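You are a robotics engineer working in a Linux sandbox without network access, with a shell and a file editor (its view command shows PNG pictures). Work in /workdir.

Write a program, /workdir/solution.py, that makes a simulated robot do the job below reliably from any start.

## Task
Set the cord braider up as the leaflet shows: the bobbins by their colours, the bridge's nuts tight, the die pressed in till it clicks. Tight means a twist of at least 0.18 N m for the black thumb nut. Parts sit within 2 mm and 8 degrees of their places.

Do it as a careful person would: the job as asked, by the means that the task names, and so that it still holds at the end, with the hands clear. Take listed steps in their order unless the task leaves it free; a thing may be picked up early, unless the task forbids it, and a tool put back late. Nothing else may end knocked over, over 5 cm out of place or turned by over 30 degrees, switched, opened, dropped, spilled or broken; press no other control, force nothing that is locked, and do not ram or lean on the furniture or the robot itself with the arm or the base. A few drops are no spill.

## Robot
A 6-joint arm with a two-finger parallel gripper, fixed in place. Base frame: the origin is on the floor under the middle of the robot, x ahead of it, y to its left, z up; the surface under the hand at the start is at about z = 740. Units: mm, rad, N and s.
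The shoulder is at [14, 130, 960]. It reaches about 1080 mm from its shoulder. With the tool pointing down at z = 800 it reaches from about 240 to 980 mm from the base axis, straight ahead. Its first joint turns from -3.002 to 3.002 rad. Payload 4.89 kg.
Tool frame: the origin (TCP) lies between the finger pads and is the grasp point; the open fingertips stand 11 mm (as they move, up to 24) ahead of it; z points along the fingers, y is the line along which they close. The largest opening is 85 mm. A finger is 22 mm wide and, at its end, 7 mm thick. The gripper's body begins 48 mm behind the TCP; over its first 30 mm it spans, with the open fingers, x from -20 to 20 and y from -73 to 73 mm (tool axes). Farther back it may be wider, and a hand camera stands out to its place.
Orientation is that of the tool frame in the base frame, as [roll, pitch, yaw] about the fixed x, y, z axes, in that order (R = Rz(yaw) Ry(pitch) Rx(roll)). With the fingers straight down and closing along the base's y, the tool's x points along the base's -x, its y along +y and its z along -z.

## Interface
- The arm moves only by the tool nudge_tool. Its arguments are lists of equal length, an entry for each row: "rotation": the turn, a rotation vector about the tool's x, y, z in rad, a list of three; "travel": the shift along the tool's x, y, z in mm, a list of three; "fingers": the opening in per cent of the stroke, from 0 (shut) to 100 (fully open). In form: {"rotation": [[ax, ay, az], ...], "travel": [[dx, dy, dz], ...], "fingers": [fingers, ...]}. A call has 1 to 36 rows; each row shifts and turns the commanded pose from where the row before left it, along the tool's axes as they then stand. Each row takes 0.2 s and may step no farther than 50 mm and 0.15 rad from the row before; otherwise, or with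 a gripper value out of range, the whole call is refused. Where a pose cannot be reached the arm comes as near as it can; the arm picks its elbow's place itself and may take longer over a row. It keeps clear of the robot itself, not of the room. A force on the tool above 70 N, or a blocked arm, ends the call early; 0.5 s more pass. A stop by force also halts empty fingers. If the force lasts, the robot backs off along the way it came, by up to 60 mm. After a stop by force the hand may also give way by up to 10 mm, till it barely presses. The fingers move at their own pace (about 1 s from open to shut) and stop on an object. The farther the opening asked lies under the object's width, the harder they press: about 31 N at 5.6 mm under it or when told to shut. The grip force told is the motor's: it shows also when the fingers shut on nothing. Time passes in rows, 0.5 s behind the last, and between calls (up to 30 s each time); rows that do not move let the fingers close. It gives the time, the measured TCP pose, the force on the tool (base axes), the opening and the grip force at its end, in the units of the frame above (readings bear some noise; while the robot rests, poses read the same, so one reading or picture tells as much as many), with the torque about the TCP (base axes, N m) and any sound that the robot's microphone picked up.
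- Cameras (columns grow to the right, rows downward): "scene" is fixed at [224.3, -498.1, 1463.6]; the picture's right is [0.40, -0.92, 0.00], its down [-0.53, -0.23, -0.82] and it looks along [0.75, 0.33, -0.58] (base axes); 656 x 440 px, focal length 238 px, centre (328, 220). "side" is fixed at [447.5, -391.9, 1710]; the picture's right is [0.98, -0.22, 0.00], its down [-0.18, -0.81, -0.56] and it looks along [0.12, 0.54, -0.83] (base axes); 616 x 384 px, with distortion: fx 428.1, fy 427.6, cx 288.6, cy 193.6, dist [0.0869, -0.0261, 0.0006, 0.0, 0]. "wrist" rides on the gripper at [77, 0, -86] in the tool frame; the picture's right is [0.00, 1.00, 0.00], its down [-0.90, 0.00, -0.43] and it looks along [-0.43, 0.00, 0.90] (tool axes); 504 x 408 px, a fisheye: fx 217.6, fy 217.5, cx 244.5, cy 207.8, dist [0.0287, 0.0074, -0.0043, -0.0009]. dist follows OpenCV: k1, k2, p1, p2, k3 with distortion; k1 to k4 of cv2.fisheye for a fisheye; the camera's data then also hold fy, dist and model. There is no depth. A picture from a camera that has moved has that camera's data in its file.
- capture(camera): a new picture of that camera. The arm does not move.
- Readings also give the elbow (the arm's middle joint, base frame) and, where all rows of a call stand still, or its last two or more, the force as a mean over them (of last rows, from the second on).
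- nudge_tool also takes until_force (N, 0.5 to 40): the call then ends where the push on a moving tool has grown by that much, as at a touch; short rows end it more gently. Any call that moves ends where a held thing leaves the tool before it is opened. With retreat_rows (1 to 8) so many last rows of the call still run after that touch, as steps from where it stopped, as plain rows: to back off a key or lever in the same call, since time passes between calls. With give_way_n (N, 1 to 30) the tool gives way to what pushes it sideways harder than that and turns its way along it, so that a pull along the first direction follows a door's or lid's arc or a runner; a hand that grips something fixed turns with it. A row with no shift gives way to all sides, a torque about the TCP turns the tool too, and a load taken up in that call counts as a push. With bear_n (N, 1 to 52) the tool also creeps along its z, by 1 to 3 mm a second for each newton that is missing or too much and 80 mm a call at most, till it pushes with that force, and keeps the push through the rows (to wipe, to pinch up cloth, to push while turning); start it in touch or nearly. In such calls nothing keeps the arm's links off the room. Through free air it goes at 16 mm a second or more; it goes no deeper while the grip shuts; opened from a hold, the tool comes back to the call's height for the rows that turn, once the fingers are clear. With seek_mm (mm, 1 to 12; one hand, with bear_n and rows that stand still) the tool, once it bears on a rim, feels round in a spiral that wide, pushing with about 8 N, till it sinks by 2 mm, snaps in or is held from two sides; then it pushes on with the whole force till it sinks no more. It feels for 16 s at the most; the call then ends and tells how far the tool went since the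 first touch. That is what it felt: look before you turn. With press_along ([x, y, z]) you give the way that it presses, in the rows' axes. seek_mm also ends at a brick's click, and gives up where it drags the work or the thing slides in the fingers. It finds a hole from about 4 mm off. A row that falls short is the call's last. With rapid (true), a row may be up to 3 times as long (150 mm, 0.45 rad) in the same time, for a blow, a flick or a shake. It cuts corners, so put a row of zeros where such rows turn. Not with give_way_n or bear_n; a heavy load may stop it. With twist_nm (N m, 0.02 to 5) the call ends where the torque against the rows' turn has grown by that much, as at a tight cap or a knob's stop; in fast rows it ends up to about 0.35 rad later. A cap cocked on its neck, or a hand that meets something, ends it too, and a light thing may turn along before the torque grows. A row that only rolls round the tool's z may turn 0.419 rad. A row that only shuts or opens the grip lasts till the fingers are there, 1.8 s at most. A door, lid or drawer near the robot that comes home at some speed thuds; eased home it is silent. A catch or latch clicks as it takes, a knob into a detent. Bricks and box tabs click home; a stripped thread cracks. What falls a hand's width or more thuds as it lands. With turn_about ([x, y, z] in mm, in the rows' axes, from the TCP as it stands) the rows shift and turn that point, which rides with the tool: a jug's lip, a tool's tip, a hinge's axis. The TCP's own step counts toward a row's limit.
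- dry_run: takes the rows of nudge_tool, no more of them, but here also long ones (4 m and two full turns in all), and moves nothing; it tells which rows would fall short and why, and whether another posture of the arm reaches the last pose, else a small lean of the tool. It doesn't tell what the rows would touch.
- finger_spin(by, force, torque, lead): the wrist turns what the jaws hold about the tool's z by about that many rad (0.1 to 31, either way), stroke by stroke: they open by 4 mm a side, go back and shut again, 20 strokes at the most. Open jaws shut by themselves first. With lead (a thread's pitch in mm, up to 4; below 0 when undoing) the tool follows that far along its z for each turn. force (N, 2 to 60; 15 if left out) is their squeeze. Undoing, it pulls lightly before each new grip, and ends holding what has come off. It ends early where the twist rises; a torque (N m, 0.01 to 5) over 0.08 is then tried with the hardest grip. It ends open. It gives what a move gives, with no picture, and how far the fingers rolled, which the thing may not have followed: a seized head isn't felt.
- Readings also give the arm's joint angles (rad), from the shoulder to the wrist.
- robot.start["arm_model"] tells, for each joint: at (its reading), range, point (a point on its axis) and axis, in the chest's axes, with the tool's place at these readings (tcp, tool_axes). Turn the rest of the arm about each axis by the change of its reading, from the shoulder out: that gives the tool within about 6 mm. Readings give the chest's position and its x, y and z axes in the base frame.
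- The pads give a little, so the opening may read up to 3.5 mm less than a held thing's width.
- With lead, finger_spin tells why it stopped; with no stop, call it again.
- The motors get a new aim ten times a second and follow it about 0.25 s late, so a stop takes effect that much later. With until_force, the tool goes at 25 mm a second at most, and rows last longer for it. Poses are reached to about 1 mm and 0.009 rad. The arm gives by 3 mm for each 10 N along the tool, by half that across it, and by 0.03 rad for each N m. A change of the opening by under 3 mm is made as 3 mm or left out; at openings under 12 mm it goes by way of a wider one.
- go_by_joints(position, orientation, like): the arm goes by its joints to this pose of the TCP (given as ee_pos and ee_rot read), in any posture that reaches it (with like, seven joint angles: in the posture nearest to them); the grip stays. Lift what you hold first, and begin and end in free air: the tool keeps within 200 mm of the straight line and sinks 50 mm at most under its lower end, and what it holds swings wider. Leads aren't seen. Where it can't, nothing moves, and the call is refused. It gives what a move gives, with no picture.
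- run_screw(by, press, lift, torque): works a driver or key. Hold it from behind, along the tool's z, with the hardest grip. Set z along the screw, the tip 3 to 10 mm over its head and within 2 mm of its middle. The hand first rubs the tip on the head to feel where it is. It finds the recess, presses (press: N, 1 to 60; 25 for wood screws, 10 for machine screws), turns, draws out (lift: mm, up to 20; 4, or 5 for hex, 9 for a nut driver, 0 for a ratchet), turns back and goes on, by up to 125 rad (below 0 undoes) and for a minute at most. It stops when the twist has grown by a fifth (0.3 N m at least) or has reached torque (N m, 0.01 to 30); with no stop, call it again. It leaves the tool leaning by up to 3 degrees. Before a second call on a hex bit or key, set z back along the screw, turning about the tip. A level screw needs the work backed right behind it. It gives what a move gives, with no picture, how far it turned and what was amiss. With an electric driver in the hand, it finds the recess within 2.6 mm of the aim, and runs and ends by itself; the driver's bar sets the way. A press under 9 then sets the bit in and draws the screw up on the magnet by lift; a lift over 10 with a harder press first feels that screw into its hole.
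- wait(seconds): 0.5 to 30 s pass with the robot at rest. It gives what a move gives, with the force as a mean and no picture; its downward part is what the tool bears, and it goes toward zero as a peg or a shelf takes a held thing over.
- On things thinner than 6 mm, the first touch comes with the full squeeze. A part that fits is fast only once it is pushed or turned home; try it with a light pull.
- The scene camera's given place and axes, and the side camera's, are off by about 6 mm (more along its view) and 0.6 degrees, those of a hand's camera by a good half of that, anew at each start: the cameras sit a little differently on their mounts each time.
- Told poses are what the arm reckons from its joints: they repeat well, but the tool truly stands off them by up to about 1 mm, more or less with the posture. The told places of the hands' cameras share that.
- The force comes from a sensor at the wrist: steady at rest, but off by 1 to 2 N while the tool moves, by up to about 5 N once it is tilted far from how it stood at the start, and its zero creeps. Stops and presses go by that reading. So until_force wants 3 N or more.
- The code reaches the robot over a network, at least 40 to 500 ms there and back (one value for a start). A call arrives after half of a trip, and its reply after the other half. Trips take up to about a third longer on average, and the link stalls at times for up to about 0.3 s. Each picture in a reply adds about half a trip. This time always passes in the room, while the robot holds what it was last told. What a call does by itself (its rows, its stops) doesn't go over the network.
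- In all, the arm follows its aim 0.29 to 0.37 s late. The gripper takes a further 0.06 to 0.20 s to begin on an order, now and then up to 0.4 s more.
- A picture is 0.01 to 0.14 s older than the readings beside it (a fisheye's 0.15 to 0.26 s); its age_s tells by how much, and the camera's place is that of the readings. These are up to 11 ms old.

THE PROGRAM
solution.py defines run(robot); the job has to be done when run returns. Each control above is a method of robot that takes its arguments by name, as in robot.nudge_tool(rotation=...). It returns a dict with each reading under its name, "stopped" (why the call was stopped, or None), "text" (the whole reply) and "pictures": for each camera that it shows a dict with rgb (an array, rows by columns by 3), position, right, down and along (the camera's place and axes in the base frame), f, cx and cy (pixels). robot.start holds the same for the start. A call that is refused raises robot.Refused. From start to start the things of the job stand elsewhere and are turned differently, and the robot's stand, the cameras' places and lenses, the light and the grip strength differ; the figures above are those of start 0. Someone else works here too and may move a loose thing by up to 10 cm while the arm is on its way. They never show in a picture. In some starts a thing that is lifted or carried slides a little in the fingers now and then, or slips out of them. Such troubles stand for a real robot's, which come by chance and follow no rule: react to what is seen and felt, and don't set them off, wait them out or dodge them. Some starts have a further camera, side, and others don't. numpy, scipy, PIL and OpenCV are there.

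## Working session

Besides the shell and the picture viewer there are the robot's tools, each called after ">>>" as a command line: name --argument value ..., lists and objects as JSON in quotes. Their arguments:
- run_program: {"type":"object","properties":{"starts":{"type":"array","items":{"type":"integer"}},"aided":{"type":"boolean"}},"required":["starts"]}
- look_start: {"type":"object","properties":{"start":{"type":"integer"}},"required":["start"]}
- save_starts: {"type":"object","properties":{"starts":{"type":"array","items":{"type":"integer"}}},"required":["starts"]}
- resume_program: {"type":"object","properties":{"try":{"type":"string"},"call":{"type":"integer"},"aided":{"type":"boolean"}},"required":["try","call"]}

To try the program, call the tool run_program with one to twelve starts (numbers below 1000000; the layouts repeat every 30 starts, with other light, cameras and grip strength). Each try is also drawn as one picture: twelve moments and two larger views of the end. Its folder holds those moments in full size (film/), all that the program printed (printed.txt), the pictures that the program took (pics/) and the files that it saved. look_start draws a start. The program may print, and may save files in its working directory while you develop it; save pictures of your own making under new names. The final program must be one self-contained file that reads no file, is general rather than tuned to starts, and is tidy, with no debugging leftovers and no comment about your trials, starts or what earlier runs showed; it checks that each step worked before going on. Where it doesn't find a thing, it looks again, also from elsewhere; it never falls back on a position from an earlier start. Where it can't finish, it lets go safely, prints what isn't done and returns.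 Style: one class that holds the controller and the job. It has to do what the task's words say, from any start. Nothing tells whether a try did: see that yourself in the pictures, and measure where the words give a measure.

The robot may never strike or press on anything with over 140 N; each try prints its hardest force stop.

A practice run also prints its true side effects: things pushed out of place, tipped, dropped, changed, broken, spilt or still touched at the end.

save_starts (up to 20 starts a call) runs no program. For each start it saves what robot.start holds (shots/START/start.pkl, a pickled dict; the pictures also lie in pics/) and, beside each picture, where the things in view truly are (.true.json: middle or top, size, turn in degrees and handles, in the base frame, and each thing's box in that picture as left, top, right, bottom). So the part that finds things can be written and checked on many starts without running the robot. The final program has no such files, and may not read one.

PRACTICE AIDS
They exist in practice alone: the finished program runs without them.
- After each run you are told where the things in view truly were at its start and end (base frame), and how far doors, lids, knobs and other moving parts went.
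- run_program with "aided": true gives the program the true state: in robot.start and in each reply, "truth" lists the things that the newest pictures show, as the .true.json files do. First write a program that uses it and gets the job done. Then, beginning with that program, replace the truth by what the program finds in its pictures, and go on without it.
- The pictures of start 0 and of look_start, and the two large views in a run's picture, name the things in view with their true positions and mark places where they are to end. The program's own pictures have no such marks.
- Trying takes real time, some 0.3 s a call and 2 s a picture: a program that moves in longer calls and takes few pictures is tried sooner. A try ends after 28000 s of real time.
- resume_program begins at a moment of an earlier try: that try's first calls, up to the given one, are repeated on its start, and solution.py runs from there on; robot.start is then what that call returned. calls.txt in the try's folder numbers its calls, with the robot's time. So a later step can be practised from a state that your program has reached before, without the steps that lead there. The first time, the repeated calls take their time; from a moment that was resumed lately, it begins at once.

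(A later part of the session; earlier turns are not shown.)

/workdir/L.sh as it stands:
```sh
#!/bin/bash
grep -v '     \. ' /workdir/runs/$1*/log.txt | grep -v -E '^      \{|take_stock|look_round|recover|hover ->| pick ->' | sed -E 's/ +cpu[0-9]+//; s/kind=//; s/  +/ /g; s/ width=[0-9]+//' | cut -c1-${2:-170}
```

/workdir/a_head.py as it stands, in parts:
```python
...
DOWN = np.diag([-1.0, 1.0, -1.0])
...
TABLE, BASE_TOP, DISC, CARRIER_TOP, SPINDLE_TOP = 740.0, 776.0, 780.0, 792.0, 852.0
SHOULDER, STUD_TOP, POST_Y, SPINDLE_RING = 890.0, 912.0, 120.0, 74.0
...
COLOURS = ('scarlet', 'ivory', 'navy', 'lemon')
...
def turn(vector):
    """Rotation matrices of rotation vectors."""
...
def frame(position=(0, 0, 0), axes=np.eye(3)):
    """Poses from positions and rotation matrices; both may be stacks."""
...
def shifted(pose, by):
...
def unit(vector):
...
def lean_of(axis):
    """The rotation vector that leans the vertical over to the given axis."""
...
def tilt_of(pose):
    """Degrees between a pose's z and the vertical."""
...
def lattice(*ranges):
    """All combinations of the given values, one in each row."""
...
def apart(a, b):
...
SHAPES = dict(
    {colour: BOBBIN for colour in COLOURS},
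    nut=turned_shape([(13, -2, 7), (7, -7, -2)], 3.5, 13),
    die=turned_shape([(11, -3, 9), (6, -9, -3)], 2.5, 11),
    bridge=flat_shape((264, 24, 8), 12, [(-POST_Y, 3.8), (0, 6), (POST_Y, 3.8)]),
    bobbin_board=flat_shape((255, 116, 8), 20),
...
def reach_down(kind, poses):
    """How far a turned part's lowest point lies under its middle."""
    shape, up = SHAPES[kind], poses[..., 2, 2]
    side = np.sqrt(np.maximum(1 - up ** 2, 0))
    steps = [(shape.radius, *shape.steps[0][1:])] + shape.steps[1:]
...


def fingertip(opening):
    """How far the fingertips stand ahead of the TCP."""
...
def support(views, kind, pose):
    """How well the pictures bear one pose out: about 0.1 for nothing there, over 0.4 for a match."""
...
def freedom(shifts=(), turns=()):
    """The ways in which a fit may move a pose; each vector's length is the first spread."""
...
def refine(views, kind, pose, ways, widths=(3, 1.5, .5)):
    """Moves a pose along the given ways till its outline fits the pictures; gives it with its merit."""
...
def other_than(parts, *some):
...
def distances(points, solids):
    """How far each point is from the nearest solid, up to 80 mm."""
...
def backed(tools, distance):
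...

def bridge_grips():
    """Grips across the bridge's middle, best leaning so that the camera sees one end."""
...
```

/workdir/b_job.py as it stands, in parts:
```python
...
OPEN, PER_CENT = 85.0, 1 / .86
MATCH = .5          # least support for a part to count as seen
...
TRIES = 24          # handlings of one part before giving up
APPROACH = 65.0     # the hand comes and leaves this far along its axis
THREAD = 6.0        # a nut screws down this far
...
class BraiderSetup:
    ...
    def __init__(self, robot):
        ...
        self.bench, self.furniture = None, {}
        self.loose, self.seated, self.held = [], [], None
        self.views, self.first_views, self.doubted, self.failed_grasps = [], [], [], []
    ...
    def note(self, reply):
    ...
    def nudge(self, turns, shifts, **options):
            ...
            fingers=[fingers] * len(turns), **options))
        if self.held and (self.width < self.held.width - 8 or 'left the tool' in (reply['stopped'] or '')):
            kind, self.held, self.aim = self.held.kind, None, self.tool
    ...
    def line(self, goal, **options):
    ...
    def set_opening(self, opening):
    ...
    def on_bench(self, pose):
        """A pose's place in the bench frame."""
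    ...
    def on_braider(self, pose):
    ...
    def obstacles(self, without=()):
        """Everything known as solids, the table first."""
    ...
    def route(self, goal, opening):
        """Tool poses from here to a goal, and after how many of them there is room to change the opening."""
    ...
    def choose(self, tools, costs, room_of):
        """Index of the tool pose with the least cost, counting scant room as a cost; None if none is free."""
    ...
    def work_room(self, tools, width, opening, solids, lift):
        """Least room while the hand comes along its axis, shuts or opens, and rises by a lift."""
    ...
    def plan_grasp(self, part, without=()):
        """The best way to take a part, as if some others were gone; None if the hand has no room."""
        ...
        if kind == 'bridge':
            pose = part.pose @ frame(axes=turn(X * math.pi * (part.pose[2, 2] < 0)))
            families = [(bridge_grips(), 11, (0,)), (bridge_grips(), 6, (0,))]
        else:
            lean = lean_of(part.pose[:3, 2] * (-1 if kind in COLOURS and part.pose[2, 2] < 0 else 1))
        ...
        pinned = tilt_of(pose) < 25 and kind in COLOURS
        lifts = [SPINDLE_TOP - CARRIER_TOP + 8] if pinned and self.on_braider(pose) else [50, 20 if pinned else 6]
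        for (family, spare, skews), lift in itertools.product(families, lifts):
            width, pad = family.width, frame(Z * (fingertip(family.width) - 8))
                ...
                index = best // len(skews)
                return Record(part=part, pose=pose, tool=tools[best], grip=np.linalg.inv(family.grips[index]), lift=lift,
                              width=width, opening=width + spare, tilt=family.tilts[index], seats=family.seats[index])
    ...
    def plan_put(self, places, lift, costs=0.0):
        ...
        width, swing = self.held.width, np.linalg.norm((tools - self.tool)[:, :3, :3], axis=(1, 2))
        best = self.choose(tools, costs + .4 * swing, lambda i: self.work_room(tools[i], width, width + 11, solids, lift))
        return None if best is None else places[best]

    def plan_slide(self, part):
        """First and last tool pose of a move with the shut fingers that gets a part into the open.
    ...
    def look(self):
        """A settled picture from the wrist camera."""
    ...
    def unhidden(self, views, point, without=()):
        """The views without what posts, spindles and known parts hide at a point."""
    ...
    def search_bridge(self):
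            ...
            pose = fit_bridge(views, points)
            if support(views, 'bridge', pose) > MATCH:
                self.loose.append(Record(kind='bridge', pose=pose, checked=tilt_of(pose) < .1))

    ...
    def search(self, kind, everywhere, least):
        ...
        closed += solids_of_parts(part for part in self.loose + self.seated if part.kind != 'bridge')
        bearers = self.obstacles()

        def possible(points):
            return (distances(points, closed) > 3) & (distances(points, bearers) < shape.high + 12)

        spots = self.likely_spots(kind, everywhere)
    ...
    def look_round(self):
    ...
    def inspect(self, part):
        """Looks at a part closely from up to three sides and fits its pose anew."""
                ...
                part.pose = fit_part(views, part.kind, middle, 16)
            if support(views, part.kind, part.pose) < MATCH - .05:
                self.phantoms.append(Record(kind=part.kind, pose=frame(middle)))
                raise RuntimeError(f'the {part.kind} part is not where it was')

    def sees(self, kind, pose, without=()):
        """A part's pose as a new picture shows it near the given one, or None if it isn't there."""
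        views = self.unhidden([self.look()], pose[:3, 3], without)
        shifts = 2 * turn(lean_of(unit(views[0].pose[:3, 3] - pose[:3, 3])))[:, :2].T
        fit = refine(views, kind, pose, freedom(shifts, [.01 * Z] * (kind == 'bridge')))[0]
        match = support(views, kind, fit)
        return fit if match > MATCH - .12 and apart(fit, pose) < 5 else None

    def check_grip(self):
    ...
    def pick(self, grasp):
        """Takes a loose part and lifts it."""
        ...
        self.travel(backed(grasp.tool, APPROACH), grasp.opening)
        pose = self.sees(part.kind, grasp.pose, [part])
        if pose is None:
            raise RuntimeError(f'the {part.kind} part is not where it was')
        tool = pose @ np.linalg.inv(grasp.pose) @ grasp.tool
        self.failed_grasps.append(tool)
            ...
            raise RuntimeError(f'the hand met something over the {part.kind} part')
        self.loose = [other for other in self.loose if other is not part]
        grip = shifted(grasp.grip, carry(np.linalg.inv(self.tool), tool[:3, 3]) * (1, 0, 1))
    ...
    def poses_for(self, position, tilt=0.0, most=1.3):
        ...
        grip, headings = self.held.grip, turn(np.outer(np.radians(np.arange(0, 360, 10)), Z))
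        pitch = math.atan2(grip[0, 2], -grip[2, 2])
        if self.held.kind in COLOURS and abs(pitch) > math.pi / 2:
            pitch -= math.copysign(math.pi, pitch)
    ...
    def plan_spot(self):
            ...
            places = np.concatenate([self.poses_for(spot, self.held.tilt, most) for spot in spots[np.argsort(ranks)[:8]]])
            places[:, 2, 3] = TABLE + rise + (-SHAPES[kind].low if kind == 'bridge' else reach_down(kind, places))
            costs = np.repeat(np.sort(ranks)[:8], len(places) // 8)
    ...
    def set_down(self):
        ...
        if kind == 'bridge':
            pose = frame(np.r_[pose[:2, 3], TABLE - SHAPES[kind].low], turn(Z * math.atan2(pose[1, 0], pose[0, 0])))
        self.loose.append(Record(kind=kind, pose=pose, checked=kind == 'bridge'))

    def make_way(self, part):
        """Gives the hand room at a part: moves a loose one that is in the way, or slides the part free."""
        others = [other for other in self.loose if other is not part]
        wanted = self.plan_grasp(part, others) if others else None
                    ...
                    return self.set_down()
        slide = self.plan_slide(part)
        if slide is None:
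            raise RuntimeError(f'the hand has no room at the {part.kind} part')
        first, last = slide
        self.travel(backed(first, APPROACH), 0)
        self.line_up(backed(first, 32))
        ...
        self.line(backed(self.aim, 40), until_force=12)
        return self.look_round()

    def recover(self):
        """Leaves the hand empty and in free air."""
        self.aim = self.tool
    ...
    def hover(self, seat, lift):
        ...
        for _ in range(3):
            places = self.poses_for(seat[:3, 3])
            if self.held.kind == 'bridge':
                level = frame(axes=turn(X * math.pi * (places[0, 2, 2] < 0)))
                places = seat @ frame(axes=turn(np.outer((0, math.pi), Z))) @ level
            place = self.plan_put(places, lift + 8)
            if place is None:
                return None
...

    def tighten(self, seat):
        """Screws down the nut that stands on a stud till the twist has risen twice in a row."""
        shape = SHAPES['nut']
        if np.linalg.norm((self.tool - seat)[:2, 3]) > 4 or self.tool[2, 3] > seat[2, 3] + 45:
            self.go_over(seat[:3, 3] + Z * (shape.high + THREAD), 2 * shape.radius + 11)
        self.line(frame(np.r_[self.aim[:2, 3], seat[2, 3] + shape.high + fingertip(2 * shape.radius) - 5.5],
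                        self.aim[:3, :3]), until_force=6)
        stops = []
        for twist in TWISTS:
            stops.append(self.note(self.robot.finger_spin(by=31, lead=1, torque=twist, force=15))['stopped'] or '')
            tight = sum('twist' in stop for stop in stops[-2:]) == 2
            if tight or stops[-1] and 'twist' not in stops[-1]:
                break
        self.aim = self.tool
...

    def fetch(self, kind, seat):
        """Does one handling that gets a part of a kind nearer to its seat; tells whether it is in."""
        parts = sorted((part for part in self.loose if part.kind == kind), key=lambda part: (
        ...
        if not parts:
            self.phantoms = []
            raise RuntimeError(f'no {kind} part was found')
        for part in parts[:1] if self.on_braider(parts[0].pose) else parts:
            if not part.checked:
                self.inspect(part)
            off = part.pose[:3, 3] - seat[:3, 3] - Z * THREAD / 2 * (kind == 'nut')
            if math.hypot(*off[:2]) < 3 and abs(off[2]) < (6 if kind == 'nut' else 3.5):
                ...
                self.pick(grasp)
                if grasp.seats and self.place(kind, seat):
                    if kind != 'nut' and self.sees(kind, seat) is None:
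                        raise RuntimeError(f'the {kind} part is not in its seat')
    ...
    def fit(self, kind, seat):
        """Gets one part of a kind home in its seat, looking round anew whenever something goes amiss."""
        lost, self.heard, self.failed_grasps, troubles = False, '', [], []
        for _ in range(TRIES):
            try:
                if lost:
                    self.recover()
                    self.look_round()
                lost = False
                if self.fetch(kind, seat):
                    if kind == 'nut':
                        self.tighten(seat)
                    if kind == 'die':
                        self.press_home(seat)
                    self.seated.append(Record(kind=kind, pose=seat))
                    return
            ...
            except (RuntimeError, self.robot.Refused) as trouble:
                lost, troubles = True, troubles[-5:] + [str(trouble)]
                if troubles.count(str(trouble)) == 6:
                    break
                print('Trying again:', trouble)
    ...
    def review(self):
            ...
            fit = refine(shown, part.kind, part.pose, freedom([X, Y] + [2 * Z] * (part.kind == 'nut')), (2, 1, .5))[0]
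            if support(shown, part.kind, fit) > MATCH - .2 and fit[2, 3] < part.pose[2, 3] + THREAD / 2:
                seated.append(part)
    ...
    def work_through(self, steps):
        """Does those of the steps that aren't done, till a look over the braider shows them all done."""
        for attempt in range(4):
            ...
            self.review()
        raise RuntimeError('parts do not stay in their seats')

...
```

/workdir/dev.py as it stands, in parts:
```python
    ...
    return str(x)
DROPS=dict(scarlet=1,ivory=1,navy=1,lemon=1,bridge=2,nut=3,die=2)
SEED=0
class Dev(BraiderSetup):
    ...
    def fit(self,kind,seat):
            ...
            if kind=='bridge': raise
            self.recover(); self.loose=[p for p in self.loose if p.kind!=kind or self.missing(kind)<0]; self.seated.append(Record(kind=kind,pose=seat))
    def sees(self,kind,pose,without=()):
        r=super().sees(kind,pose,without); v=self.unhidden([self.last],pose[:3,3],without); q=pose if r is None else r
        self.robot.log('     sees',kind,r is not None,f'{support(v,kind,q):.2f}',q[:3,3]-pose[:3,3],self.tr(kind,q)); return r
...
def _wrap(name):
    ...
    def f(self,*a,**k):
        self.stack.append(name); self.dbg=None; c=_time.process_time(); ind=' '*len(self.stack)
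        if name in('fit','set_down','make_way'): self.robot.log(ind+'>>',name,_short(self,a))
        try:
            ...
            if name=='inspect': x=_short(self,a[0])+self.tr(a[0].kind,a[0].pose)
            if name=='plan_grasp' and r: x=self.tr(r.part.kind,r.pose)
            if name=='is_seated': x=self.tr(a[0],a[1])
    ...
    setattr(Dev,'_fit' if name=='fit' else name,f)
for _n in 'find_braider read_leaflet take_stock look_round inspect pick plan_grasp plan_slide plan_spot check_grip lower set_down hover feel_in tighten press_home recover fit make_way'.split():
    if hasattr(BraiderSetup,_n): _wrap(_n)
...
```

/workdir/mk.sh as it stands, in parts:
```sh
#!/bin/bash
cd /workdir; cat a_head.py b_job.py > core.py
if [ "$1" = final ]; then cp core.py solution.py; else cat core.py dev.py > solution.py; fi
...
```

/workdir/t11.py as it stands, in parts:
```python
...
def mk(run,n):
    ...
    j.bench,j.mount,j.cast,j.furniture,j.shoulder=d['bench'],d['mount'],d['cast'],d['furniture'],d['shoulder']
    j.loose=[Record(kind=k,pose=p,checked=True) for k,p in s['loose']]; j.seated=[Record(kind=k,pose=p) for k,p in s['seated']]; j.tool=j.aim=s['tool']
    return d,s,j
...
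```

View /workdir/v/x.png

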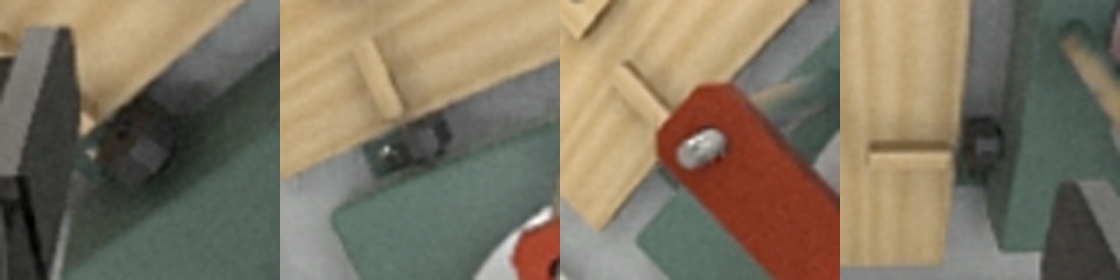

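```bash
cd /workdir; python - <<'E'
def rep(s,a,b,n=1):
    assert s.count(a)>=1,a
    return s.replace(a,b) if n==0 else s.replace(a,b,n)
b=open('b_job.py').read(); a=open('a_head.py').read()
b=rep(b,'''        bearers = self.obstacles()

        def possible(points):
            return (distances(points, closed) > 3) & (distances(points, bearers) < shape.high + 12)
''','''        bearers, reach = self.obstacles(), max(shape.radius, shape.high)

        def possible(points):
            return (distances(points, closed) > 3) & (distances(points - Z * (reach + 2), bearers) < .7 * reach)
''')
b=rep(b,'''            if support(views, 'bridge', pose) > MATCH:
                self.loose.append(Record(kind='bridge', pose=pose, checked=tilt_of(pose) < .1))''','''            match = support(views, 'bridge', pose)
            if match > MATCH - .1:
                self.loose.append(Record(kind='bridge', pose=pose, match=match, checked=tilt_of(pose) < .1))''')
b=rep(b,'''            if support(views, part.kind, part.pose) < MATCH - .05:
                self.phantoms.append(Record(kind=part.kind, pose=frame(middle)))
''','''            if support(views, part.kind, part.pose) < min(part.match, MATCH) - .07:
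''')
b=rep(b,'''    def sees(self, kind, pose, without=()):
        """A part's pose as a new picture shows it near the given one, or None if it isn't there."""
        views = self.unhidden([self.look()], pose[:3, 3], without)
        shifts = 2 * turn(lean_of(unit(views[0].pose[:3, 3] - pose[:3, 3])))[:, :2].T
        fit = refine(views, kind, pose, freedom(shifts, [.01 * Z] * (kind == 'bridge')))[0]
        match = support(views, kind, fit)
        return fit if match > MATCH - .12 and apart(fit, pose) < 5 else None
''','''    def sees(self, part):
        """A part's pose as a new picture shows it near the known one, or None if it isn't there."""
        kind, middle = part.kind, part.pose[:3, 3]
        views = self.unhidden([self.look()], middle, [part])
        shifts = 2 * turn(lean_of(unit(views[0].pose[:3, 3] - middle)))[:, :2].T
        fit = refine(views, kind, part.pose, freedom(shifts, [.01 * Z] * (kind == 'bridge')))[0]
        return fit if support(views, kind, fit) > min(MATCH - .12, .63 * part.match) and apart(fit, part.pose) < 5 else None
''')
b=rep(b,"pose = self.sees(part.kind, grasp.pose, [part])","pose = self.sees(part)")
b=rep(b,"tool = pose @ np.linalg.inv(grasp.pose) @ grasp.tool","tool = pose @ np.linalg.inv(part.pose) @ grasp.tool")
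b=rep(b,"return Record(part=part, pose=pose, tool=tools[best]","return Record(part=part, tool=tools[best]")
b=rep(b,"self.sees(kind, seat) is None","self.sees(Record(kind=kind, pose=seat, match=1)) is None")
b=rep(b,"            self.phantoms = []\n","            self.doubted = []\n")
b=rep(b,'''            if not part.checked:
                self.inspect(part)
''','''            self.target = part.pose
            if not part.checked:
                self.inspect(part)
''')
b=rep(b,'''                lost, troubles = True, troubles[-5:] + [str(trouble)]
''','''                lost, troubles = True, troubles[-5:] + [str(trouble)]
                self.doubted.append(self.target)
''')
b=rep(b,'''        lost, self.heard, self.failed_grasps, troubles = False, '', [], []
        for _ in range(TRIES):
            try:
''','''        lost, troubles, fitted = False, [], len(self.seated)
        self.heard, self.doubted, self.failed_grasps = '', [], []
        for _ in range(TRIES):
            try:
''')
b=rep(b,'''                lost = False
                if self.fetch''','''                lost = False
                if len(self.seated) < fitted and not any(self.on_braider(part.pose) for part in self.loose):
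                    return
                if self.fetch''')
b=rep(b,"self.loose, self.seated, self.held = [], [], None","self.loose, self.seated, self.held, self.target = [], [], None, np.eye(4)")
b=rep(b,"self.width < self.held.width - 8 or","self.width < max(self.held.width - 8, 2.5) or")
b=rep(b,'''            pose = part.pose @ frame(axes=turn(X * math.pi * (part.pose[2, 2] < 0)))
            families = [(bridge_grips(), 11, (0,)), (bridge_grips(), 6, (0,))]
''','''            pose = part.pose
            families = [(bridge_grips(by_faces), spare, (0,)) for by_faces in (False, True) for spare in (11, 6)]
''')
b=rep(b,'''        lifts = [SPINDLE_TOP - CARRIER_TOP + 8] if pinned and self.on_braider(pose) else [50, 20 if pinned else 6]
''','''        lifts = [50, 20 if pinned else 6]
        if self.on_braider(pose) and (pinned or kind == 'bridge'):
            lifts = [SPINDLE_TOP - CARRIER_TOP + 8 if pinned else max(STUD_TOP + 25 - pose[2, 3], 50)]
''')
b=rep(b,'''        pitch = math.atan2(grip[0, 2], -grip[2, 2])
''','''        if self.held.kind == 'bridge':
            rolls = np.radians((tilt, -tilt, 180 + tilt, 180 - tilt))
            return frame(position, (headings[:, None] @ turn(np.outer(rolls, X))).reshape(-1, 3, 3))
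        pitch = math.atan2(grip[0, 2], -grip[2, 2])
''')
b=rep(b,"TABLE + rise + (-SHAPES[kind].low if kind == 'bridge' else reach_down(kind, places))","TABLE + rise + reach_down(kind, places)")
b=rep(b,'''            pose = frame(np.r_[pose[:2, 3], TABLE - SHAPES[kind].low], turn(Z * math.atan2(pose[1, 0], pose[0, 0])))
        self.loose.append(Record(kind=kind, pose=pose, checked=kind == 'bridge'))
''','''            self.look_round()
        else:
            self.loose.append(Record(kind=kind, pose=pose, match=1, checked=False))
''')
b=rep(b,'''            places = self.poses_for(seat[:3, 3])
            if self.held.kind == 'bridge':
                level = frame(axes=turn(X * math.pi * (places[0, 2, 2] < 0)))
                places = seat @ frame(axes=turn(np.outer((0, math.pi), Z))) @ level
''','''            if self.held.kind == 'bridge':
                places = seat @ frame(axes=turn(math.pi * np.array([0 * X, X, Y, Z])))
            else:
                places = self.poses_for(seat[:3, 3])
''')
b=rep(b,'''        best = self.choose(tools, costs + .4 * swing, lambda i: self.work_room(tools[i], width, width + 11, solids, lift))
''','''        costs = costs + .4 * swing + np.where(tools[:, 2, 2] < 0, 0, math.inf)
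        best = self.choose(tools, costs, lambda i: self.work_room(tools[i], width, width + 11, solids, lift))
''')
b=rep(b,'''        slide = self.plan_slide(part)
        if slide is None:
''','''        slide = self.plan_slide(part)
        if slide is None and self.on_braider(part.pose) and any(other.kind == 'bridge' for other in self.seated):
            return self.take_off_last()
        if slide is None:
''')
b=rep(b,'''    def recover(self):''','''    def take_off_last(self):
        """Takes the part that was fitted last off again and sets it on the table."""
        part = self.seated.pop()
        self.loose.append(Record(kind=part.kind, pose=part.pose, match=1))
        if part.kind == 'nut':
            self.reach_nut(part.pose)
            for _ in range(4):
                r=self.note(self.robot.finger_spin(by=-31, lead=-1, torque=1, force=15))
                if r['stopped']:
                    break
            self.aim = self.tool
            self.set_opening(self.opening)
            self.line(backed(self.aim, APPROACH))
            self.loose[-1].pose = shifted(part.pose, Z * THREAD)
        grasp = self.plan_grasp(self.loose[-1])
        if grasp is None:
            raise RuntimeError(f'the hand has no room at the {part.kind} part')
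        self.pick(grasp)
        self.set_down()

    def recover(self):''')
b=rep(b,'''    def tighten(self, seat):
        """Screws down the nut that stands on a stud till the twist has risen twice in a row."""
        shape = SHAPES['nut']
''','''    def reach_nut(self, seat):
        """Brings the open fingers down round a nut on its stud."""
        shape = SHAPES['nut']
''')
b=rep(b,'''                        self.aim[:3, :3]), until_force=6)
        stops = []
''','''                        self.aim[:3, :3]), until_force=6)

    def tighten(self, seat):
        """Screws down the nut that stands on a stud till the twist has risen twice in a row."""
        self.reach_nut(seat)
        stops = []
''')
b=b.replace("self.loose = [other for other in self.loose if other is not part]","self.loose = other_than(self.loose, part)").replace("others = [other for other in self.loose if other is not part]","others = other_than(self.loose, part)")
open('b_job.py','w').write(b)
i=a.index("def bridge_grips():")
a=a[:i]+'''def bridge_grips(by_faces):
    """Grips across the bridge, best at its middle and leaning so that the camera sees one end.

    A bridge that stands on edge is taken by its faces, and set down at a tilt from which it falls flat.
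    """
    width, depths = (8, (2, -1, -4, -6)) if by_faces else (24, (7.5, 6, 4.5, 3, 2, 0))
    spins, rolls, pitches, short, asides = lattice(
        (0, math.pi), np.radians((90, -90) if by_faces else (0, 180)), np.radians(np.arange(-45, 46, 2.5)),
        depths[0] - np.array(depths), np.arange(-96, 97, 12)).T
    axes = turn(np.outer(rolls, X)) @ turn(np.outer(spins, Z)) @ turn(np.outer(pitches, Y)) @ DOWN
    grips = frame(np.outer(asides, X) + (depths[0] - short - fingertip(width))[:, None] * axes[:, :, 2], axes)
    return Record(grips=grips, width=width, costs=5 * abs(pitches - .3) + short / 1.5 + abs(asides) / 8 + 4 * (asides != 0),
                  tilts=np.full(len(axes), 48 * by_faces), seats=(asides == 0) & (not by_faces))
'''
a=rep(a,'''    """How far a turned part's lowest point lies under its middle."""
    shape, up = SHAPES[kind], poses[..., 2, 2]
''','''    """How far a part's lowest point lies under its middle."""
    shape, up = SHAPES[kind], poses[..., 2, 2]
    if shape.walls is None:
        return abs(poses[..., 2, :3]) @ shape.size / 2
''')
open('a_head.py','w').write(a)
d=open('dev.py').read()
d=rep(d,'''    def sees(self,kind,pose,without=()):
        r=super().sees(kind,pose,without); v=self.unhidden([self.last],pose[:3,3],without)''','''    def sees(self,part):
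        kind,pose=part.kind,part.pose; r=super().sees(part); v=self.unhidden([self.last],pose[:3,3],[part])''')
d=rep(d,"self.tr(r.part.kind,r.pose)","self.tr(r.part.kind,r.part.pose)")
d=rep(d,"fit make_way'.split()","fit make_way take_off_last'.split()")
open('dev.py','w').write(d)
E
sed -i 's/checked=True) for k,p in s/checked=True,match=1) for k,p in s/' t11.py; ./mk.sh; cat > t23.py <<'E'
from t11 import *
import time
def sh(j,t): return f'{j.on_bench(t).round(1)} T{tilt_of(t):.0f}'
cases=(('032_start44',590,'bridge'),('032_start47',460,'bridge'),('032_start50',346,'bridge'),('032_start51',486,'bridge'),('028_start33',362,'bridge'),('032_start34',1025,'die'),('032_start43',0,'die'))
run,n,kind=cases[int(sys.argv[1])]
if n:
    d,s,j=mk(run,n); p=[p for p in j.loose if p.kind==kind][0]
else:
    d,s,j=mk(run,840); p=Record(kind='die',pose=j.bench@frame((10,-13,790),turn(X*.85))); j.loose=[p]
if kind=='die': j.seated=[q for q in j.seated if q.kind in COLOURS]
t=time.time(); g=j.plan_grasp(p); print(run,sh(j,p.pose),time.time()-t)
if g:
    print('  ->',sh(j,g.tool),g.width,g.opening,g.tilt,g.lift,np.linalg.inv(g.grip)[:3,3],j.work_room(g.tool[None],g.width,g.opening,j.obstacles([p]),g.lift))
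    j.loose=other_than(j.loose,p); j.held=Record(kind=kind,width=g.width,grip=g.grip,tilt=g.tilt); j.tool=j.aim=shifted(g.tool,g.lift*Z); pl=j.plan_spot(); print('  spot',sh(j,pl),'tool',sh(j,pl@np.linalg.inv(g.grip)),time.time()-t)
    path,_=j.route(shifted(pl,25*Z)@np.linalg.inv(g.grip),26); print('  rows',len(path),path[:,2,3].max(),time.time()-t)
E
for i in 0 1 2 3 4 5 6; do OMP_NUM_THREADS=1 python t23.py $i > v/o$i.txt 2>&1 & done; wait; cat v/o[0-6].txt
```

```text
032_start44 [  8.5 -41.9 792.3] T89 0.7324824333190918
  -> [  7.6 -28.5 813.4] T147 8 19 48 144.7095636823417 [13.43 21.08  0.  ] [1.77]
  spot [-220.     0.   759.6] T48 tool [-235.2   12.2  775.3] T129 1.8720104694366455
  rows 15 990.0 2.166672468185425
032_start47 [ -1.4 -18.6 791.8] T87 0.43747639656066895
  -> [ -2.2 -13.7 813.3] T167 8 19 48 145.160462498656 [ 4.76 21.48  0.  ] [5.13]
  spot [-220.    -0.   759.6] T48 tool [-234.7    3.5  775.6] T137 1.3814306259155273
  rows 11 957.0246695062199 1.5913686752319336
032_start50 [-42.9 -32.3 849.7] T26 1.5357139110565186
  -> [-52.  -99.4 862.2] T150 24 35 0 87.31129572423549 [67.11  0.   15.52] [11.29]
  spot [-220.  -80.  752.] T0 tool [-220.  -147.1  767.5] T163 1.8016068935394287
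  rows 6 923.3054923272673 1.837789535522461
032_start51 [  6.6 -33.3 790.6] T79 1.5043389797210693
  -> [ -1.6  -4.8 814.6] T164 8 19 48 146.42577459395943 [29.41 24.41  0.  ] [0.33]
  spot [-220.     0.   753.6] T48 tool [-236.4   29.4  771.7] T137 1.740800142288208
  rows 14 990.0 1.9479382038116455
Traceback (most recent call last):
  File "/workdir/t23.py", line 7, in <module>
    d,s,j=mk(run,n); p=[p for p in j.loose if p.kind==kind][0]
                       ~~~~~~~~~~~~~~~~~~~~~~~~~~~~~~~~~~~~^^^
IndexError: list index out of range
032_start34 [-16.    5.4 791.9] T93 2.7363545894622803
  -> [-13.    8.1 811.3] T170 22 28 50.0 50 [-19.49  -3.44   1.27] [2.66]
  spot [-220.    -0.   752.4] T50 tool [-216.9  -11.3  768.4] T135 3.0315237045288086
  rows 14 910.0 3.0758919715881348
032_start43 [ 10. -13. 790.] T49 2.502126932144165
  -> [  7.3 -15.9 813.2] T172 22 28 0.0 50 [-15.51  -2.74  17.43] [0.85]
  spot [-220.  -40.  751.] T0 tool [-227.9  -26.4  768.4] T133 2.5781655311584473
  rows 16 910.0 2.610337018966675
```

```bash
cd /workdir; python - <<'E'
def rep(s,a,b,n=1):
    assert s.count(a)>=1,a
    return s.replace(a,b,n)
b=open('b_job.py').read()
i=b.index("    def take_off_last(self):"); k=b.index("    def recover(self):")
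b=b[:i]+'''    def take_off(self, part):
        """Takes a fitted nut or the bridge off again and sets it on the table."""
        if part.kind == 'nut':
            self.reach_nut(part.seat)
            for _ in range(4):
                if self.note(self.robot.finger_spin(by=-31, lead=-1, torque=1, force=15))['stopped']:
                    break
            self.aim, part.pose = self.tool, shifted(part.seat, Z * THREAD)
            self.set_opening(self.opening)
            self.line(backed(self.aim, APPROACH))
        grasp = self.plan_grasp(part)
        if grasp is None:
            raise RuntimeError(f'the hand has no room at the {part.kind} part')
        self.pick(grasp)
        self.set_down()

'''+b[k:]
b=rep(b,'''        if slide is None and self.on_braider(part.pose) and any(other.kind == 'bridge' for other in self.seated):
            return self.take_off_last()
''','''        over = [other for kind in ('nut', 'bridge') for other in self.seated if other.kind == kind]
        if slide is None and over and self.on_braider(part.pose):
            return self.take_off(over[0])
''')
b=rep(b,'''        self.loose = other_than(self.loose, part)
        grip =''','''        self.loose, self.seated = other_than(self.loose, part), other_than(self.seated, part)
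        grip =''')
b=rep(b,'''    def fetch(self, kind, seat):
        """Does one handling that gets a part of a kind nearer to its seat; tells whether it is in."""''','''    def fetch(self, kind, seat, is_ready):
        """Does one handling that gets a part of a kind nearer to its seat; tells whether it is in."""''')
b=rep(b,"if grasp.seats and self.place(kind, seat):","if grasp.seats and is_ready and self.place(kind, seat):")
b=rep(b,'''        """Gets one part of a kind home in its seat, looking round anew whenever something goes amiss."""
''','''        """Gets one part of a kind home in its seat, looking round anew whenever something goes amiss.

        If earlier steps have to be undone to reach the part, it is only brought out to the table.
        """
''')
b=rep(b,'''                lost = False
                if len(self.seated) < fitted and not any(self.on_braider(part.pose) for part in self.loose):
                    return
                if self.fetch(kind, seat):''','''                lost, is_ready = False, len(self.seated) == fitted
                if not is_ready and not any(part.kind == kind and self.on_braider(part.pose) for part in self.loose):
                    return
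                if self.fetch(kind, seat, is_ready):''')
b=rep(b,"self.seated.append(Record(kind=kind, pose=seat))","self.seated.append(Record(kind=kind, pose=seat, seat=seat, match=1))")
b=rep(b,"fit[2, 3] < part.pose[2, 3] + THREAD / 2","fit[2, 3] < part.seat[2, 3] + THREAD / 2")
i=b.index('''        """Does those of the steps'''); k=b.index("        raise RuntimeError('parts do not stay")
b=b[:i]+'''        """Does the first step that isn't done, till a look over the braider shows them all done."""
        reviewed = False
        for _ in range(len(steps) + 16):
            left = [(kind, seat) for kind, seat in steps if not any(part.seat is seat for part in self.seated)]
            if left:
                self.fit(*left[0])
            elif reviewed:
                return
            else:
                self.review()
            reviewed = not left
'''+b[k:]
open('b_job.py','w').write(b)
d=open('dev.py').read()
d=rep(d,"take_off_last'","take_off'"); d=rep(d,"Record(kind=kind,pose=seat))","Record(kind=kind,pose=seat,seat=seat,match=1))")
d=rep(d,"if name in('fit','set_down','make_way')","if name in('fit','set_down','make_way','take_off')")
d=rep(d,"DROPS=dict(scarlet=1,ivory=1,navy=1,lemon=1,bridge=2,nut=3,die=2)","DROPS=0 #dict(scarlet=1,ivory=1,navy=1,lemon=1,bridge=2,nut=3,die=2)")
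open('dev.py','w').write(d)
E
cat > res.py <<'E'
# usage: res.py RUN CALL [last kind to fit] -> solution.py that resumes with that run's knowledge
import sys,pickle,subprocess,numpy as np,cv2,base64,zlib
subprocess.run('./mk.sh',shell=True)
run,n=sys.argv[1],int(sys.argv[2]); upto=int(sys.argv[3]) if len(sys.argv)>3 else 12
from sh import *
d=load(run); s=[s for s in d['shots'] if s['n']<=n][-1]
first=[q for q in d['shots'] if 'find_braider' in q['tag']]; s1=[q for q in d['shots'] if len(q['loose'])==12][0]
fv=[shaded(view(d,q),spheres_of(solids_of_parts([Record(kind=k,pose=p) for k,p in s1['loose']]))) for q in first]
fv=[{**vars(v),'layers':{},'rgb':v.rgb.astype(np.uint8),'clear':v.clear.astype(np.uint8)} for v in fv]
blob=base64.b64encode(zlib.compress(pickle.dumps(fv))).decode()
pat=[l for l in open(d['path']+'/log.txt') if 'read_leaflet ->' in l][0].split('(')[1].split(')')[0].split(', ')
L=lambda a:f'np.array({a.tolist()})'
open('solution.py','a').write(f'''
def run(robot):
    import zlib,base64
    j=Dev(_Spy(robot)); j.bench,j.mount,j.cast={L(d['bench'])},{L(d['mount'])},{L(d['cast'])}
    j.furniture={{{', '.join(f"'{k}':{L(v)}" for k,v in d['furniture'].items())}}}
    j.first_views=[Record(**dict(v,rgb=v['rgb'].astype(np.float32),clear=v['clear'].astype(np.float32))) for v in pickle.loads(zlib.decompress(base64.b64decode("{blob}")))]
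    j.opening=OPEN if j.width>80 else round(j.width)
    steps=j.steps({pat})
    done=[{', '.join(L(p) for k,p in s['seated'])}]
    j.seated=[Record(kind=k,pose=p,seat=p,match=1) for k,p in steps if any(apart(p,q)<3 for q in done)]
    try:
        j.recover(); j.look_round(); j.work_through(steps[:{upto}])
        print('done')
    except Exception: print(traceback.format_exc()[-600:]); j.robot.log(traceback.format_exc())
    j.dump(); print('calls',j.robot.n,'time',j.robot.t)
''')
E
python res.py 032_start47 424 9; ls -la solution.py; sed -n 420,426p runs/032_start47/calls.txt | cut -c1-120
```

```text
-rw-r--r-- 1 agent agent 99829 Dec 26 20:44 solution.py
420 720.3 s nudge_tool
421 722.3 s nudge_tool
422 723.7 s nudge_tool
423 726.5 s nudge_tool
424 731.7 s nudge_tool
425 733.3 s nudge_tool
426 735.5 s nudge_toolTraceback (most recent call last):
  File "/workdir/res.py", line 6, in <module>
    d=load(run); s=[s for s in d['shots'] if s['n']<=n][-1]
  File "/workdir/sh.py", line 7, in load
    p=glob.glob(f'/workdir/runs/{run}')[0]; d=pickle.load(open(p+'/shots.pkl','rb')); d['path']=p; return d
      ~~~~~~~~~~~~~~~~~~~~~~~~~~~~~~~~~^^^
IndexError: list index out of range
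```

>>> resume_program --try "032_start47" --call 424 --aided true

```text
start 47: the program ran to its end; ended at 3618 s after 1398 calls; force stops 0; side effects: none; picture: runs/033_start47/film.png
truly, at the start (base frame, mm): scarlet bobbin middle [301.0, 783.0, 776.0], turned -143.0 degrees; ivory bobbin middle [194.0, 783.0, 776.0], turned 63.0 degrees; navy bobbin middle [354.0, 906.0, 776.0], turned 153.0 degrees; lemon bobbin middle [367.0, 760.0, 768.0], turned 4.0 degrees; ivory bobbin middle [397.0, 836.0, 776.0], turned 39.0 degrees; scarlet bobbin middle [256.0, 896.0, 755.0], turned -128.0 degrees; lemon bobbin middle [207.0, 859.0, 768.0], turned -150.0 degrees; navy bobbin middle [205.0, 717.0, 776.0], turned 74.0 degrees; die bridge middle [591.0, 495.0, 762.0], turned 45.0 degrees; black thumb nut middle [446.0, 441.0, 747.0], turned 3.0 degrees; black thumb nut middle [619.0, 404.0, 751.0], turned -37.0 degrees; braiding die middle [708.0, 469.0, 749.0], turned 116.0 degrees
truly, at the end (base frame, mm): scarlet bobbin middle [386.0, 603.0, 820.0], turned -142.0 degrees; ivory bobbin middle [523.0, 660.0, 820.0], turned 65.0 degrees; navy bobbin middle [483.0, 700.0, 820.0], turned 144.0 degrees; lemon bobbin middle [426.0, 563.0, 820.0], turned -72.0 degrees; ivory bobbin middle [386.0, 660.0, 820.0], turned 22.0 degrees; scarlet bobbin middle [523.0, 603.0, 820.0], turned 15.0 degrees; lemon bobbin middle [427.0, 700.0, 820.0], turned -113.0 degrees; navy bobbin middle [483.0, 563.0, 820.0], turned -86.0 degrees; die bridge middle [455.0, 631.0, 894.0], turned 135.0 degrees; black thumb nut middle [540.0, 547.0, 905.0], turned -31.0 degrees; black thumb nut middle [370.0, 716.0, 905.0], turned -58.0 degrees; braiding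 die middle [455.0, 631.0, 900.0], turned 121.0 degrees; braider leaflet middle [635.0, 813.0, 873.0], turned -44.0 degrees; bridge board middle [610.0, 476.0, 749.0], turned -45.0 degrees; bobbin board middle [283.0, 799.0, 751.0], turned -45.0 degrees; pinion spindle middle [720.0, 359.0, 775.0], turned -45.0 degrees
Trying again: the die did not click
Trying again: the die did not click
Trying again: the die did not click
Trying again: the die did not click
Trying again: the die did not click
Trying again: the die part is not where it was
Trying again: the die did not click
Trying again: the die did not click
Trying again: the die did not click
Trying again: the die part is not where it was
Trying again: the die part is not where it was
Trying again: the die part is not where it was
Trying again: the die did not click
Trying again: the die did not click
Trying again: no die part was found
Trying again: the die did not click
Trying again: the die did not click
Trying again: the die did not click
Trying again: the die did not click
Trying again: the die did not click
Trying again: the die part is not where it was
Trying again: the die part is not where it was
Trying again: the die did not click
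Trying again: the die part is not where it was
Stopped: the die part could not be fitted. Not fitted: die.
calls 1398 time 3617.8
```

```bash
cd /workdir; ./L.sh 033_start47 160 | sed -n '/>> fit (bridge/,$p' | head -90; grep -n HEARD runs/033_start47/log.txt | cut -c1-220 | head
```

```text
[42 804s] >> fit (bridge, [ 0. 0. 894.]T0)
[51 817s] inspect -> None {bridge pose=[ -2. -18.3 791.9]T90}ERR[ 0.29 0.26 -0.05] T90/90
[51 817s] plan_grasp -> {tool=[ -1.6 -12.6 813.2]T165 lift=145.05 tilt=48 seats=False} ERR[ 0.29 0.26 -0.05] T90/90
[55 822s] sees bridge True 0.80 [ 1.96 -2.77 -0.48] ERR[ 2.25 -2.52 -0.54] T90/90
[60 834s] >> set_down ()
[62 836s] check_grip -> True ERR[ 0.26 0.56 -10.71] T90/90
[62 836s] plan_spot -> [-220. -0. 753.6]T48
[64 842s] lower -> 3.78
[103 906s] set_down -> None
[103 906s] plan_grasp -> {tool=[-236.5 2.1 767.8]T180 lift=50 tilt=0 seats=True} ERR[ 0.08 -0.05 0. ] T0/180
[107 919s] sees bridge True 0.84 [ 0.52 -0.57 -0.33] ERR[ 0.6 -0.63 -0.33] T0/180
[115 932s] check_grip -> True ERR[-0.19 0.64 -4.43] T2/180
[118 934s] check_grip -> False ERR[-0.39 0.86 -5.08] T1/178
[121 939s] lower -> -4.77
[125 942s] sees bridge True 0.88 [ 1.57 -1.95 -1.22] ERR[ 1.4 -1.35 -1.22] T0/180
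[125 942s] fit -> None
[125 942s] >> fit (nut, [ 0. -120. 905.]T0)
[136 958s] inspect -> None {nut pose=[-140.7 -128.9 747. ]T0}ERR[ 0.42 -0.03 0. ] T0/0
[136 958s] plan_grasp -> {tool=[-140.7 -128.9 769.2]T180 lift=50 tilt=0.00 seats=True} ERR[ 0.42 -0.03 0. ] T0/0
[141 968s] sees nut True 0.72 [-0.23 -0.27 -0.14] ERR[ 0.19 -0.3 -0.14] T0/0
[148 981s] check_grip -> False ERR[-0.29 0.47 1.06] T0/0
[151 984s] lower -> 6.06
[152 990s] feel_in -> 0.76
[160 1172s] tighten -> None
[160 1172s] fit -> None
[160 1172s] >> fit (nut, [ -0. 120. 905.]T0)
[170 1188s] inspect -> None {nut pose=[ -43.8 -277. 751.1]T43}ERR[0.7 0.72 0.08] T43/44
[170 1188s] plan_grasp -> {tool=[ -43.7 -283.4 773.6]T167 lift=50 tilt=0.00 seats=False} ERR[0.7 0.72 0.08] T43/44
[174 1196s] sees nut True 0.66 [0.45 0.2 0.03] ERR[1.15 0.92 0.11] T43/44
[179 1205s] >> set_down ()
[181 1206s] check_grip -> False ERR[ 0.17 -0.19 -0.4 ] T43/44
[181 1206s] plan_spot -> [-220. -200. 749.]T0
[183 1210s] lower -> 11.31
[185 1213s] set_down -> None
[195 1227s] inspect -> None {nut pose=[-219.6 -200.3 747. ]T0}ERR[0.11 0.72 0. ] T0/0
[195 1227s] plan_grasp -> {tool=[-219.6 -200.3 769.2]T180 lift=50 tilt=0.00 seats=True} ERR[0.11 0.72 0. ] T0/0
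[199 1238s] sees nut True 0.76 [0.67 0.56 0.02] ERR[0.77 1.28 0.02] T0/0
[207 1252s] check_grip -> False ERR[-0.49 0.26 -0.58] T0/0
[209 1255s] lower -> -0.08
[217 1440s] tighten -> None
[217 1440s] fit -> None
[217 1440s] >> fit (die, [ 0. 0. 901.]T0)
[227 1460s] inspect -> None {die pose=[ 64.3 -294.3 749. ]T0}ERR[ 0.34 -0.09 0. ] T0/0
[227 1460s] plan_grasp -> {tool=[ 64.3 -294.3 771.9]T180 lift=50 tilt=0.00 seats=True} ERR[ 0.34 -0.09 0. ] T0/0
[231 1471s] sees die True 0.71 [0.32 0.13 0.05] ERR[0.65 0.04 0.05] T0/0
[239 1486s] check_grip -> False ERR[ 0.52 -0.09 -2.05] T0/1
[241 1488s] lower -> 2.65
[246 1493s] sees die True 0.70 [ 0.24 0.48 -0.06] ERR[0.06 1.08 0.94] T0/0
[257 1507s] press_home RAISED the die did not click 
[291 1560s] inspect -> None {die pose=[ 0. -0.3 899.8]T0}ERR[ 0.07 0.38 -0.22] T0/0
[303 1579s] press_home RAISED the die did not click 
[337 1633s] inspect -> None {die pose=[ 0.1 -0.5 899.7]T0}ERR[ 0.29 0.33 -0.31] T0/0
[349 1652s] press_home RAISED the die did not click 
[383 1706s] inspect -> None {die pose=[ 0.1 -0.5 899.8]T0}ERR[ 0.22 0.35 -0.2 ] T0/0
[395 1725s] press_home RAISED the die did not click 
[429 1781s] inspect -> None {die pose=[ 0.2 -0.5 899.8]T0}ERR[ 0.38 0.38 -0.16] T0/0
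[440 1799s] press_home RAISED the die did not click 
[486 1888s] inspect RAISED the die part is not where it was 
[531 1973s] inspect -> None {die pose=[ 0. -0.6 899.8]T0}ERR[ 0.28 0.2 -0.2 ] T0/0
[543 1992s] press_home RAISED the die did not click 
[589 2082s] inspect -> None {die pose=[ 0.4 -0.4 899.6]T0}ERR[ 0.37 0.56 -0.44] T0/0
[601 2101s] press_home RAISED the die did not click 
[647 2194s] inspect -> None {die pose=[ 0.3 -0.6 899.6]T0}ERR[ 0.47 0.43 -0.41] T0/0
[660 2215s] press_home RAISED the die did not click 
[706 2312s] inspect RAISED the die part is not where it was 
[751 2406s] inspect RAISED the die part is not where it was 
[796 2502s] inspect RAISED the die part is not where it was 
[841 2589s] inspect -> None {die pose=[ 0.5 -0.5 899.5]T0}ERR[ 0.51 0.62 -0.54] T0/0
[853 2608s] press_home RAISED the die did not click 
[899 2694s] inspect -> None {die pose=[ 0.4 -0.7 899.4]T0}ERR[ 0.57 0.38 -0.57] T0/0
[910 2714s] press_home RAISED the die did not click 
[980 2839s] inspect -> None {die pose=[ -0.1 -0.5 899.7]T0}ERR[ 0.11 0.24 -0.3 ] T0/0
[993 2859s] press_home RAISED the die did not click 
[1027 2911s] inspect -> None {die pose=[ 0.2 -0.2 899.8]T0}ERR[ 0.12 0.64 -0.2 ] T0/0
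[1040 2930s] press_home RAISED the die did not click 
[1074 2989s] inspect -> None {die pose=[ 0.1 -0.5 899.8]T0}ERR[ 0.22 0.35 -0.23] T0/0
[1087 3008s] press_home RAISED the die did not click 
[1133 3092s] inspect -> None {die pose=[ 0.3 -0.5 899.5]T0}ERR[ 0.43 0.47 -0.46] T0/0
[1145 3111s] press_home RAISED the die did not click 
[1191 3204s] inspect -> None {die pose=[ 0.2 -0.4 899.6]T0}ERR[ 0.25 0.41 -0.44] T0/0
[1203 3222s] press_home RAISED the die did not click 
[1249 3312s] inspect RAISED the die part is not where it was 
[1294 3407s] inspect RAISED the die part is not where it was 
[1339 3501s] inspect -> None {die pose=[ 0.3 -0.6 899.5]T0}ERR[ 0.46 0.44 -0.48] T0/0
[1351 3519s] press_home RAISED the die did not click 
[1398 3618s] inspect RAISED the die part is not where it was 
[1398 3618s] fit RAISED the die part could not be fitted 
```

```bash
cd /workdir; for f in runs/0[123]*/log.txt; do t=$(grep 'sees bridge' $f | tail -1 | grep -o 'T[0-9]*/[0-9]*$'); c=$(grep -c -E "HEARD.*(click|snap)" $f); d=$(grep -c 'press_home' $f); echo "$(basename $(dirname $f)) $t click=$c press=$d"; done | grep -v 'T0/0 click=1' | grep -v 'press=0' | head -30
cat > t24.py <<'E'
from t11 import *
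rows=[]
for r,n in (('033_start47',107),('033_start47',125),('032_start47',418),('026_start49',None)):
    d=load(r)
    s=shot(d,n) if n else [s for s in d['shots'] if s['tag'].endswith('fit') and len(s['seated'])==8][-1]
    v=view(d,s); t=truth(s,'bridge',np.zeros(3)); print(r,s['n'],t)
    rows.append(crop(v,t['centre'],100,3,gamma=.8))
cv2.imwrite('v/x.png',np.vstack([np.hstack(rows[:2]),np.hstack(rows[2:])])[...,::-1])
E
OMP_NUM_THREADS=1 python t24.py
```

```text
033_start47 T0/180 click=0 press=16
033_start47 107 {'name': 'die bridge', 'centre': [286.0, 466.0, 744.0], 'size': [264.0, 24.0, 8.0], 'yaw': 130.0, 'tilt': 180, 'foot_top_z': [740.0, 748.0]}
033_start47 125 {'name': 'die bridge', 'centre': [455.0, 631.0, 894.0], 'size': [264.0, 24.0, 8.0], 'yaw': 135.0, 'tilt': 180, 'foot_top_z': [890.0, 898.0]}
032_start47 418 {'name': 'die bridge', 'centre': [592.0, 496.0, 762.0], 'size': [264.0, 24.0, 8.0], 'yaw': 45.0, 'tilt': 0, 'foot_top_z': [758.0, 766.0]}
026_start49 347 {'name': 'die bridge', 'centre': [817.0, 75.0, 894.0], 'size': [264.0, 24.0, 8.0], 'yaw': 90.0, 'tilt': 0, 'foot_top_z': [890.0, 898.0]}
```

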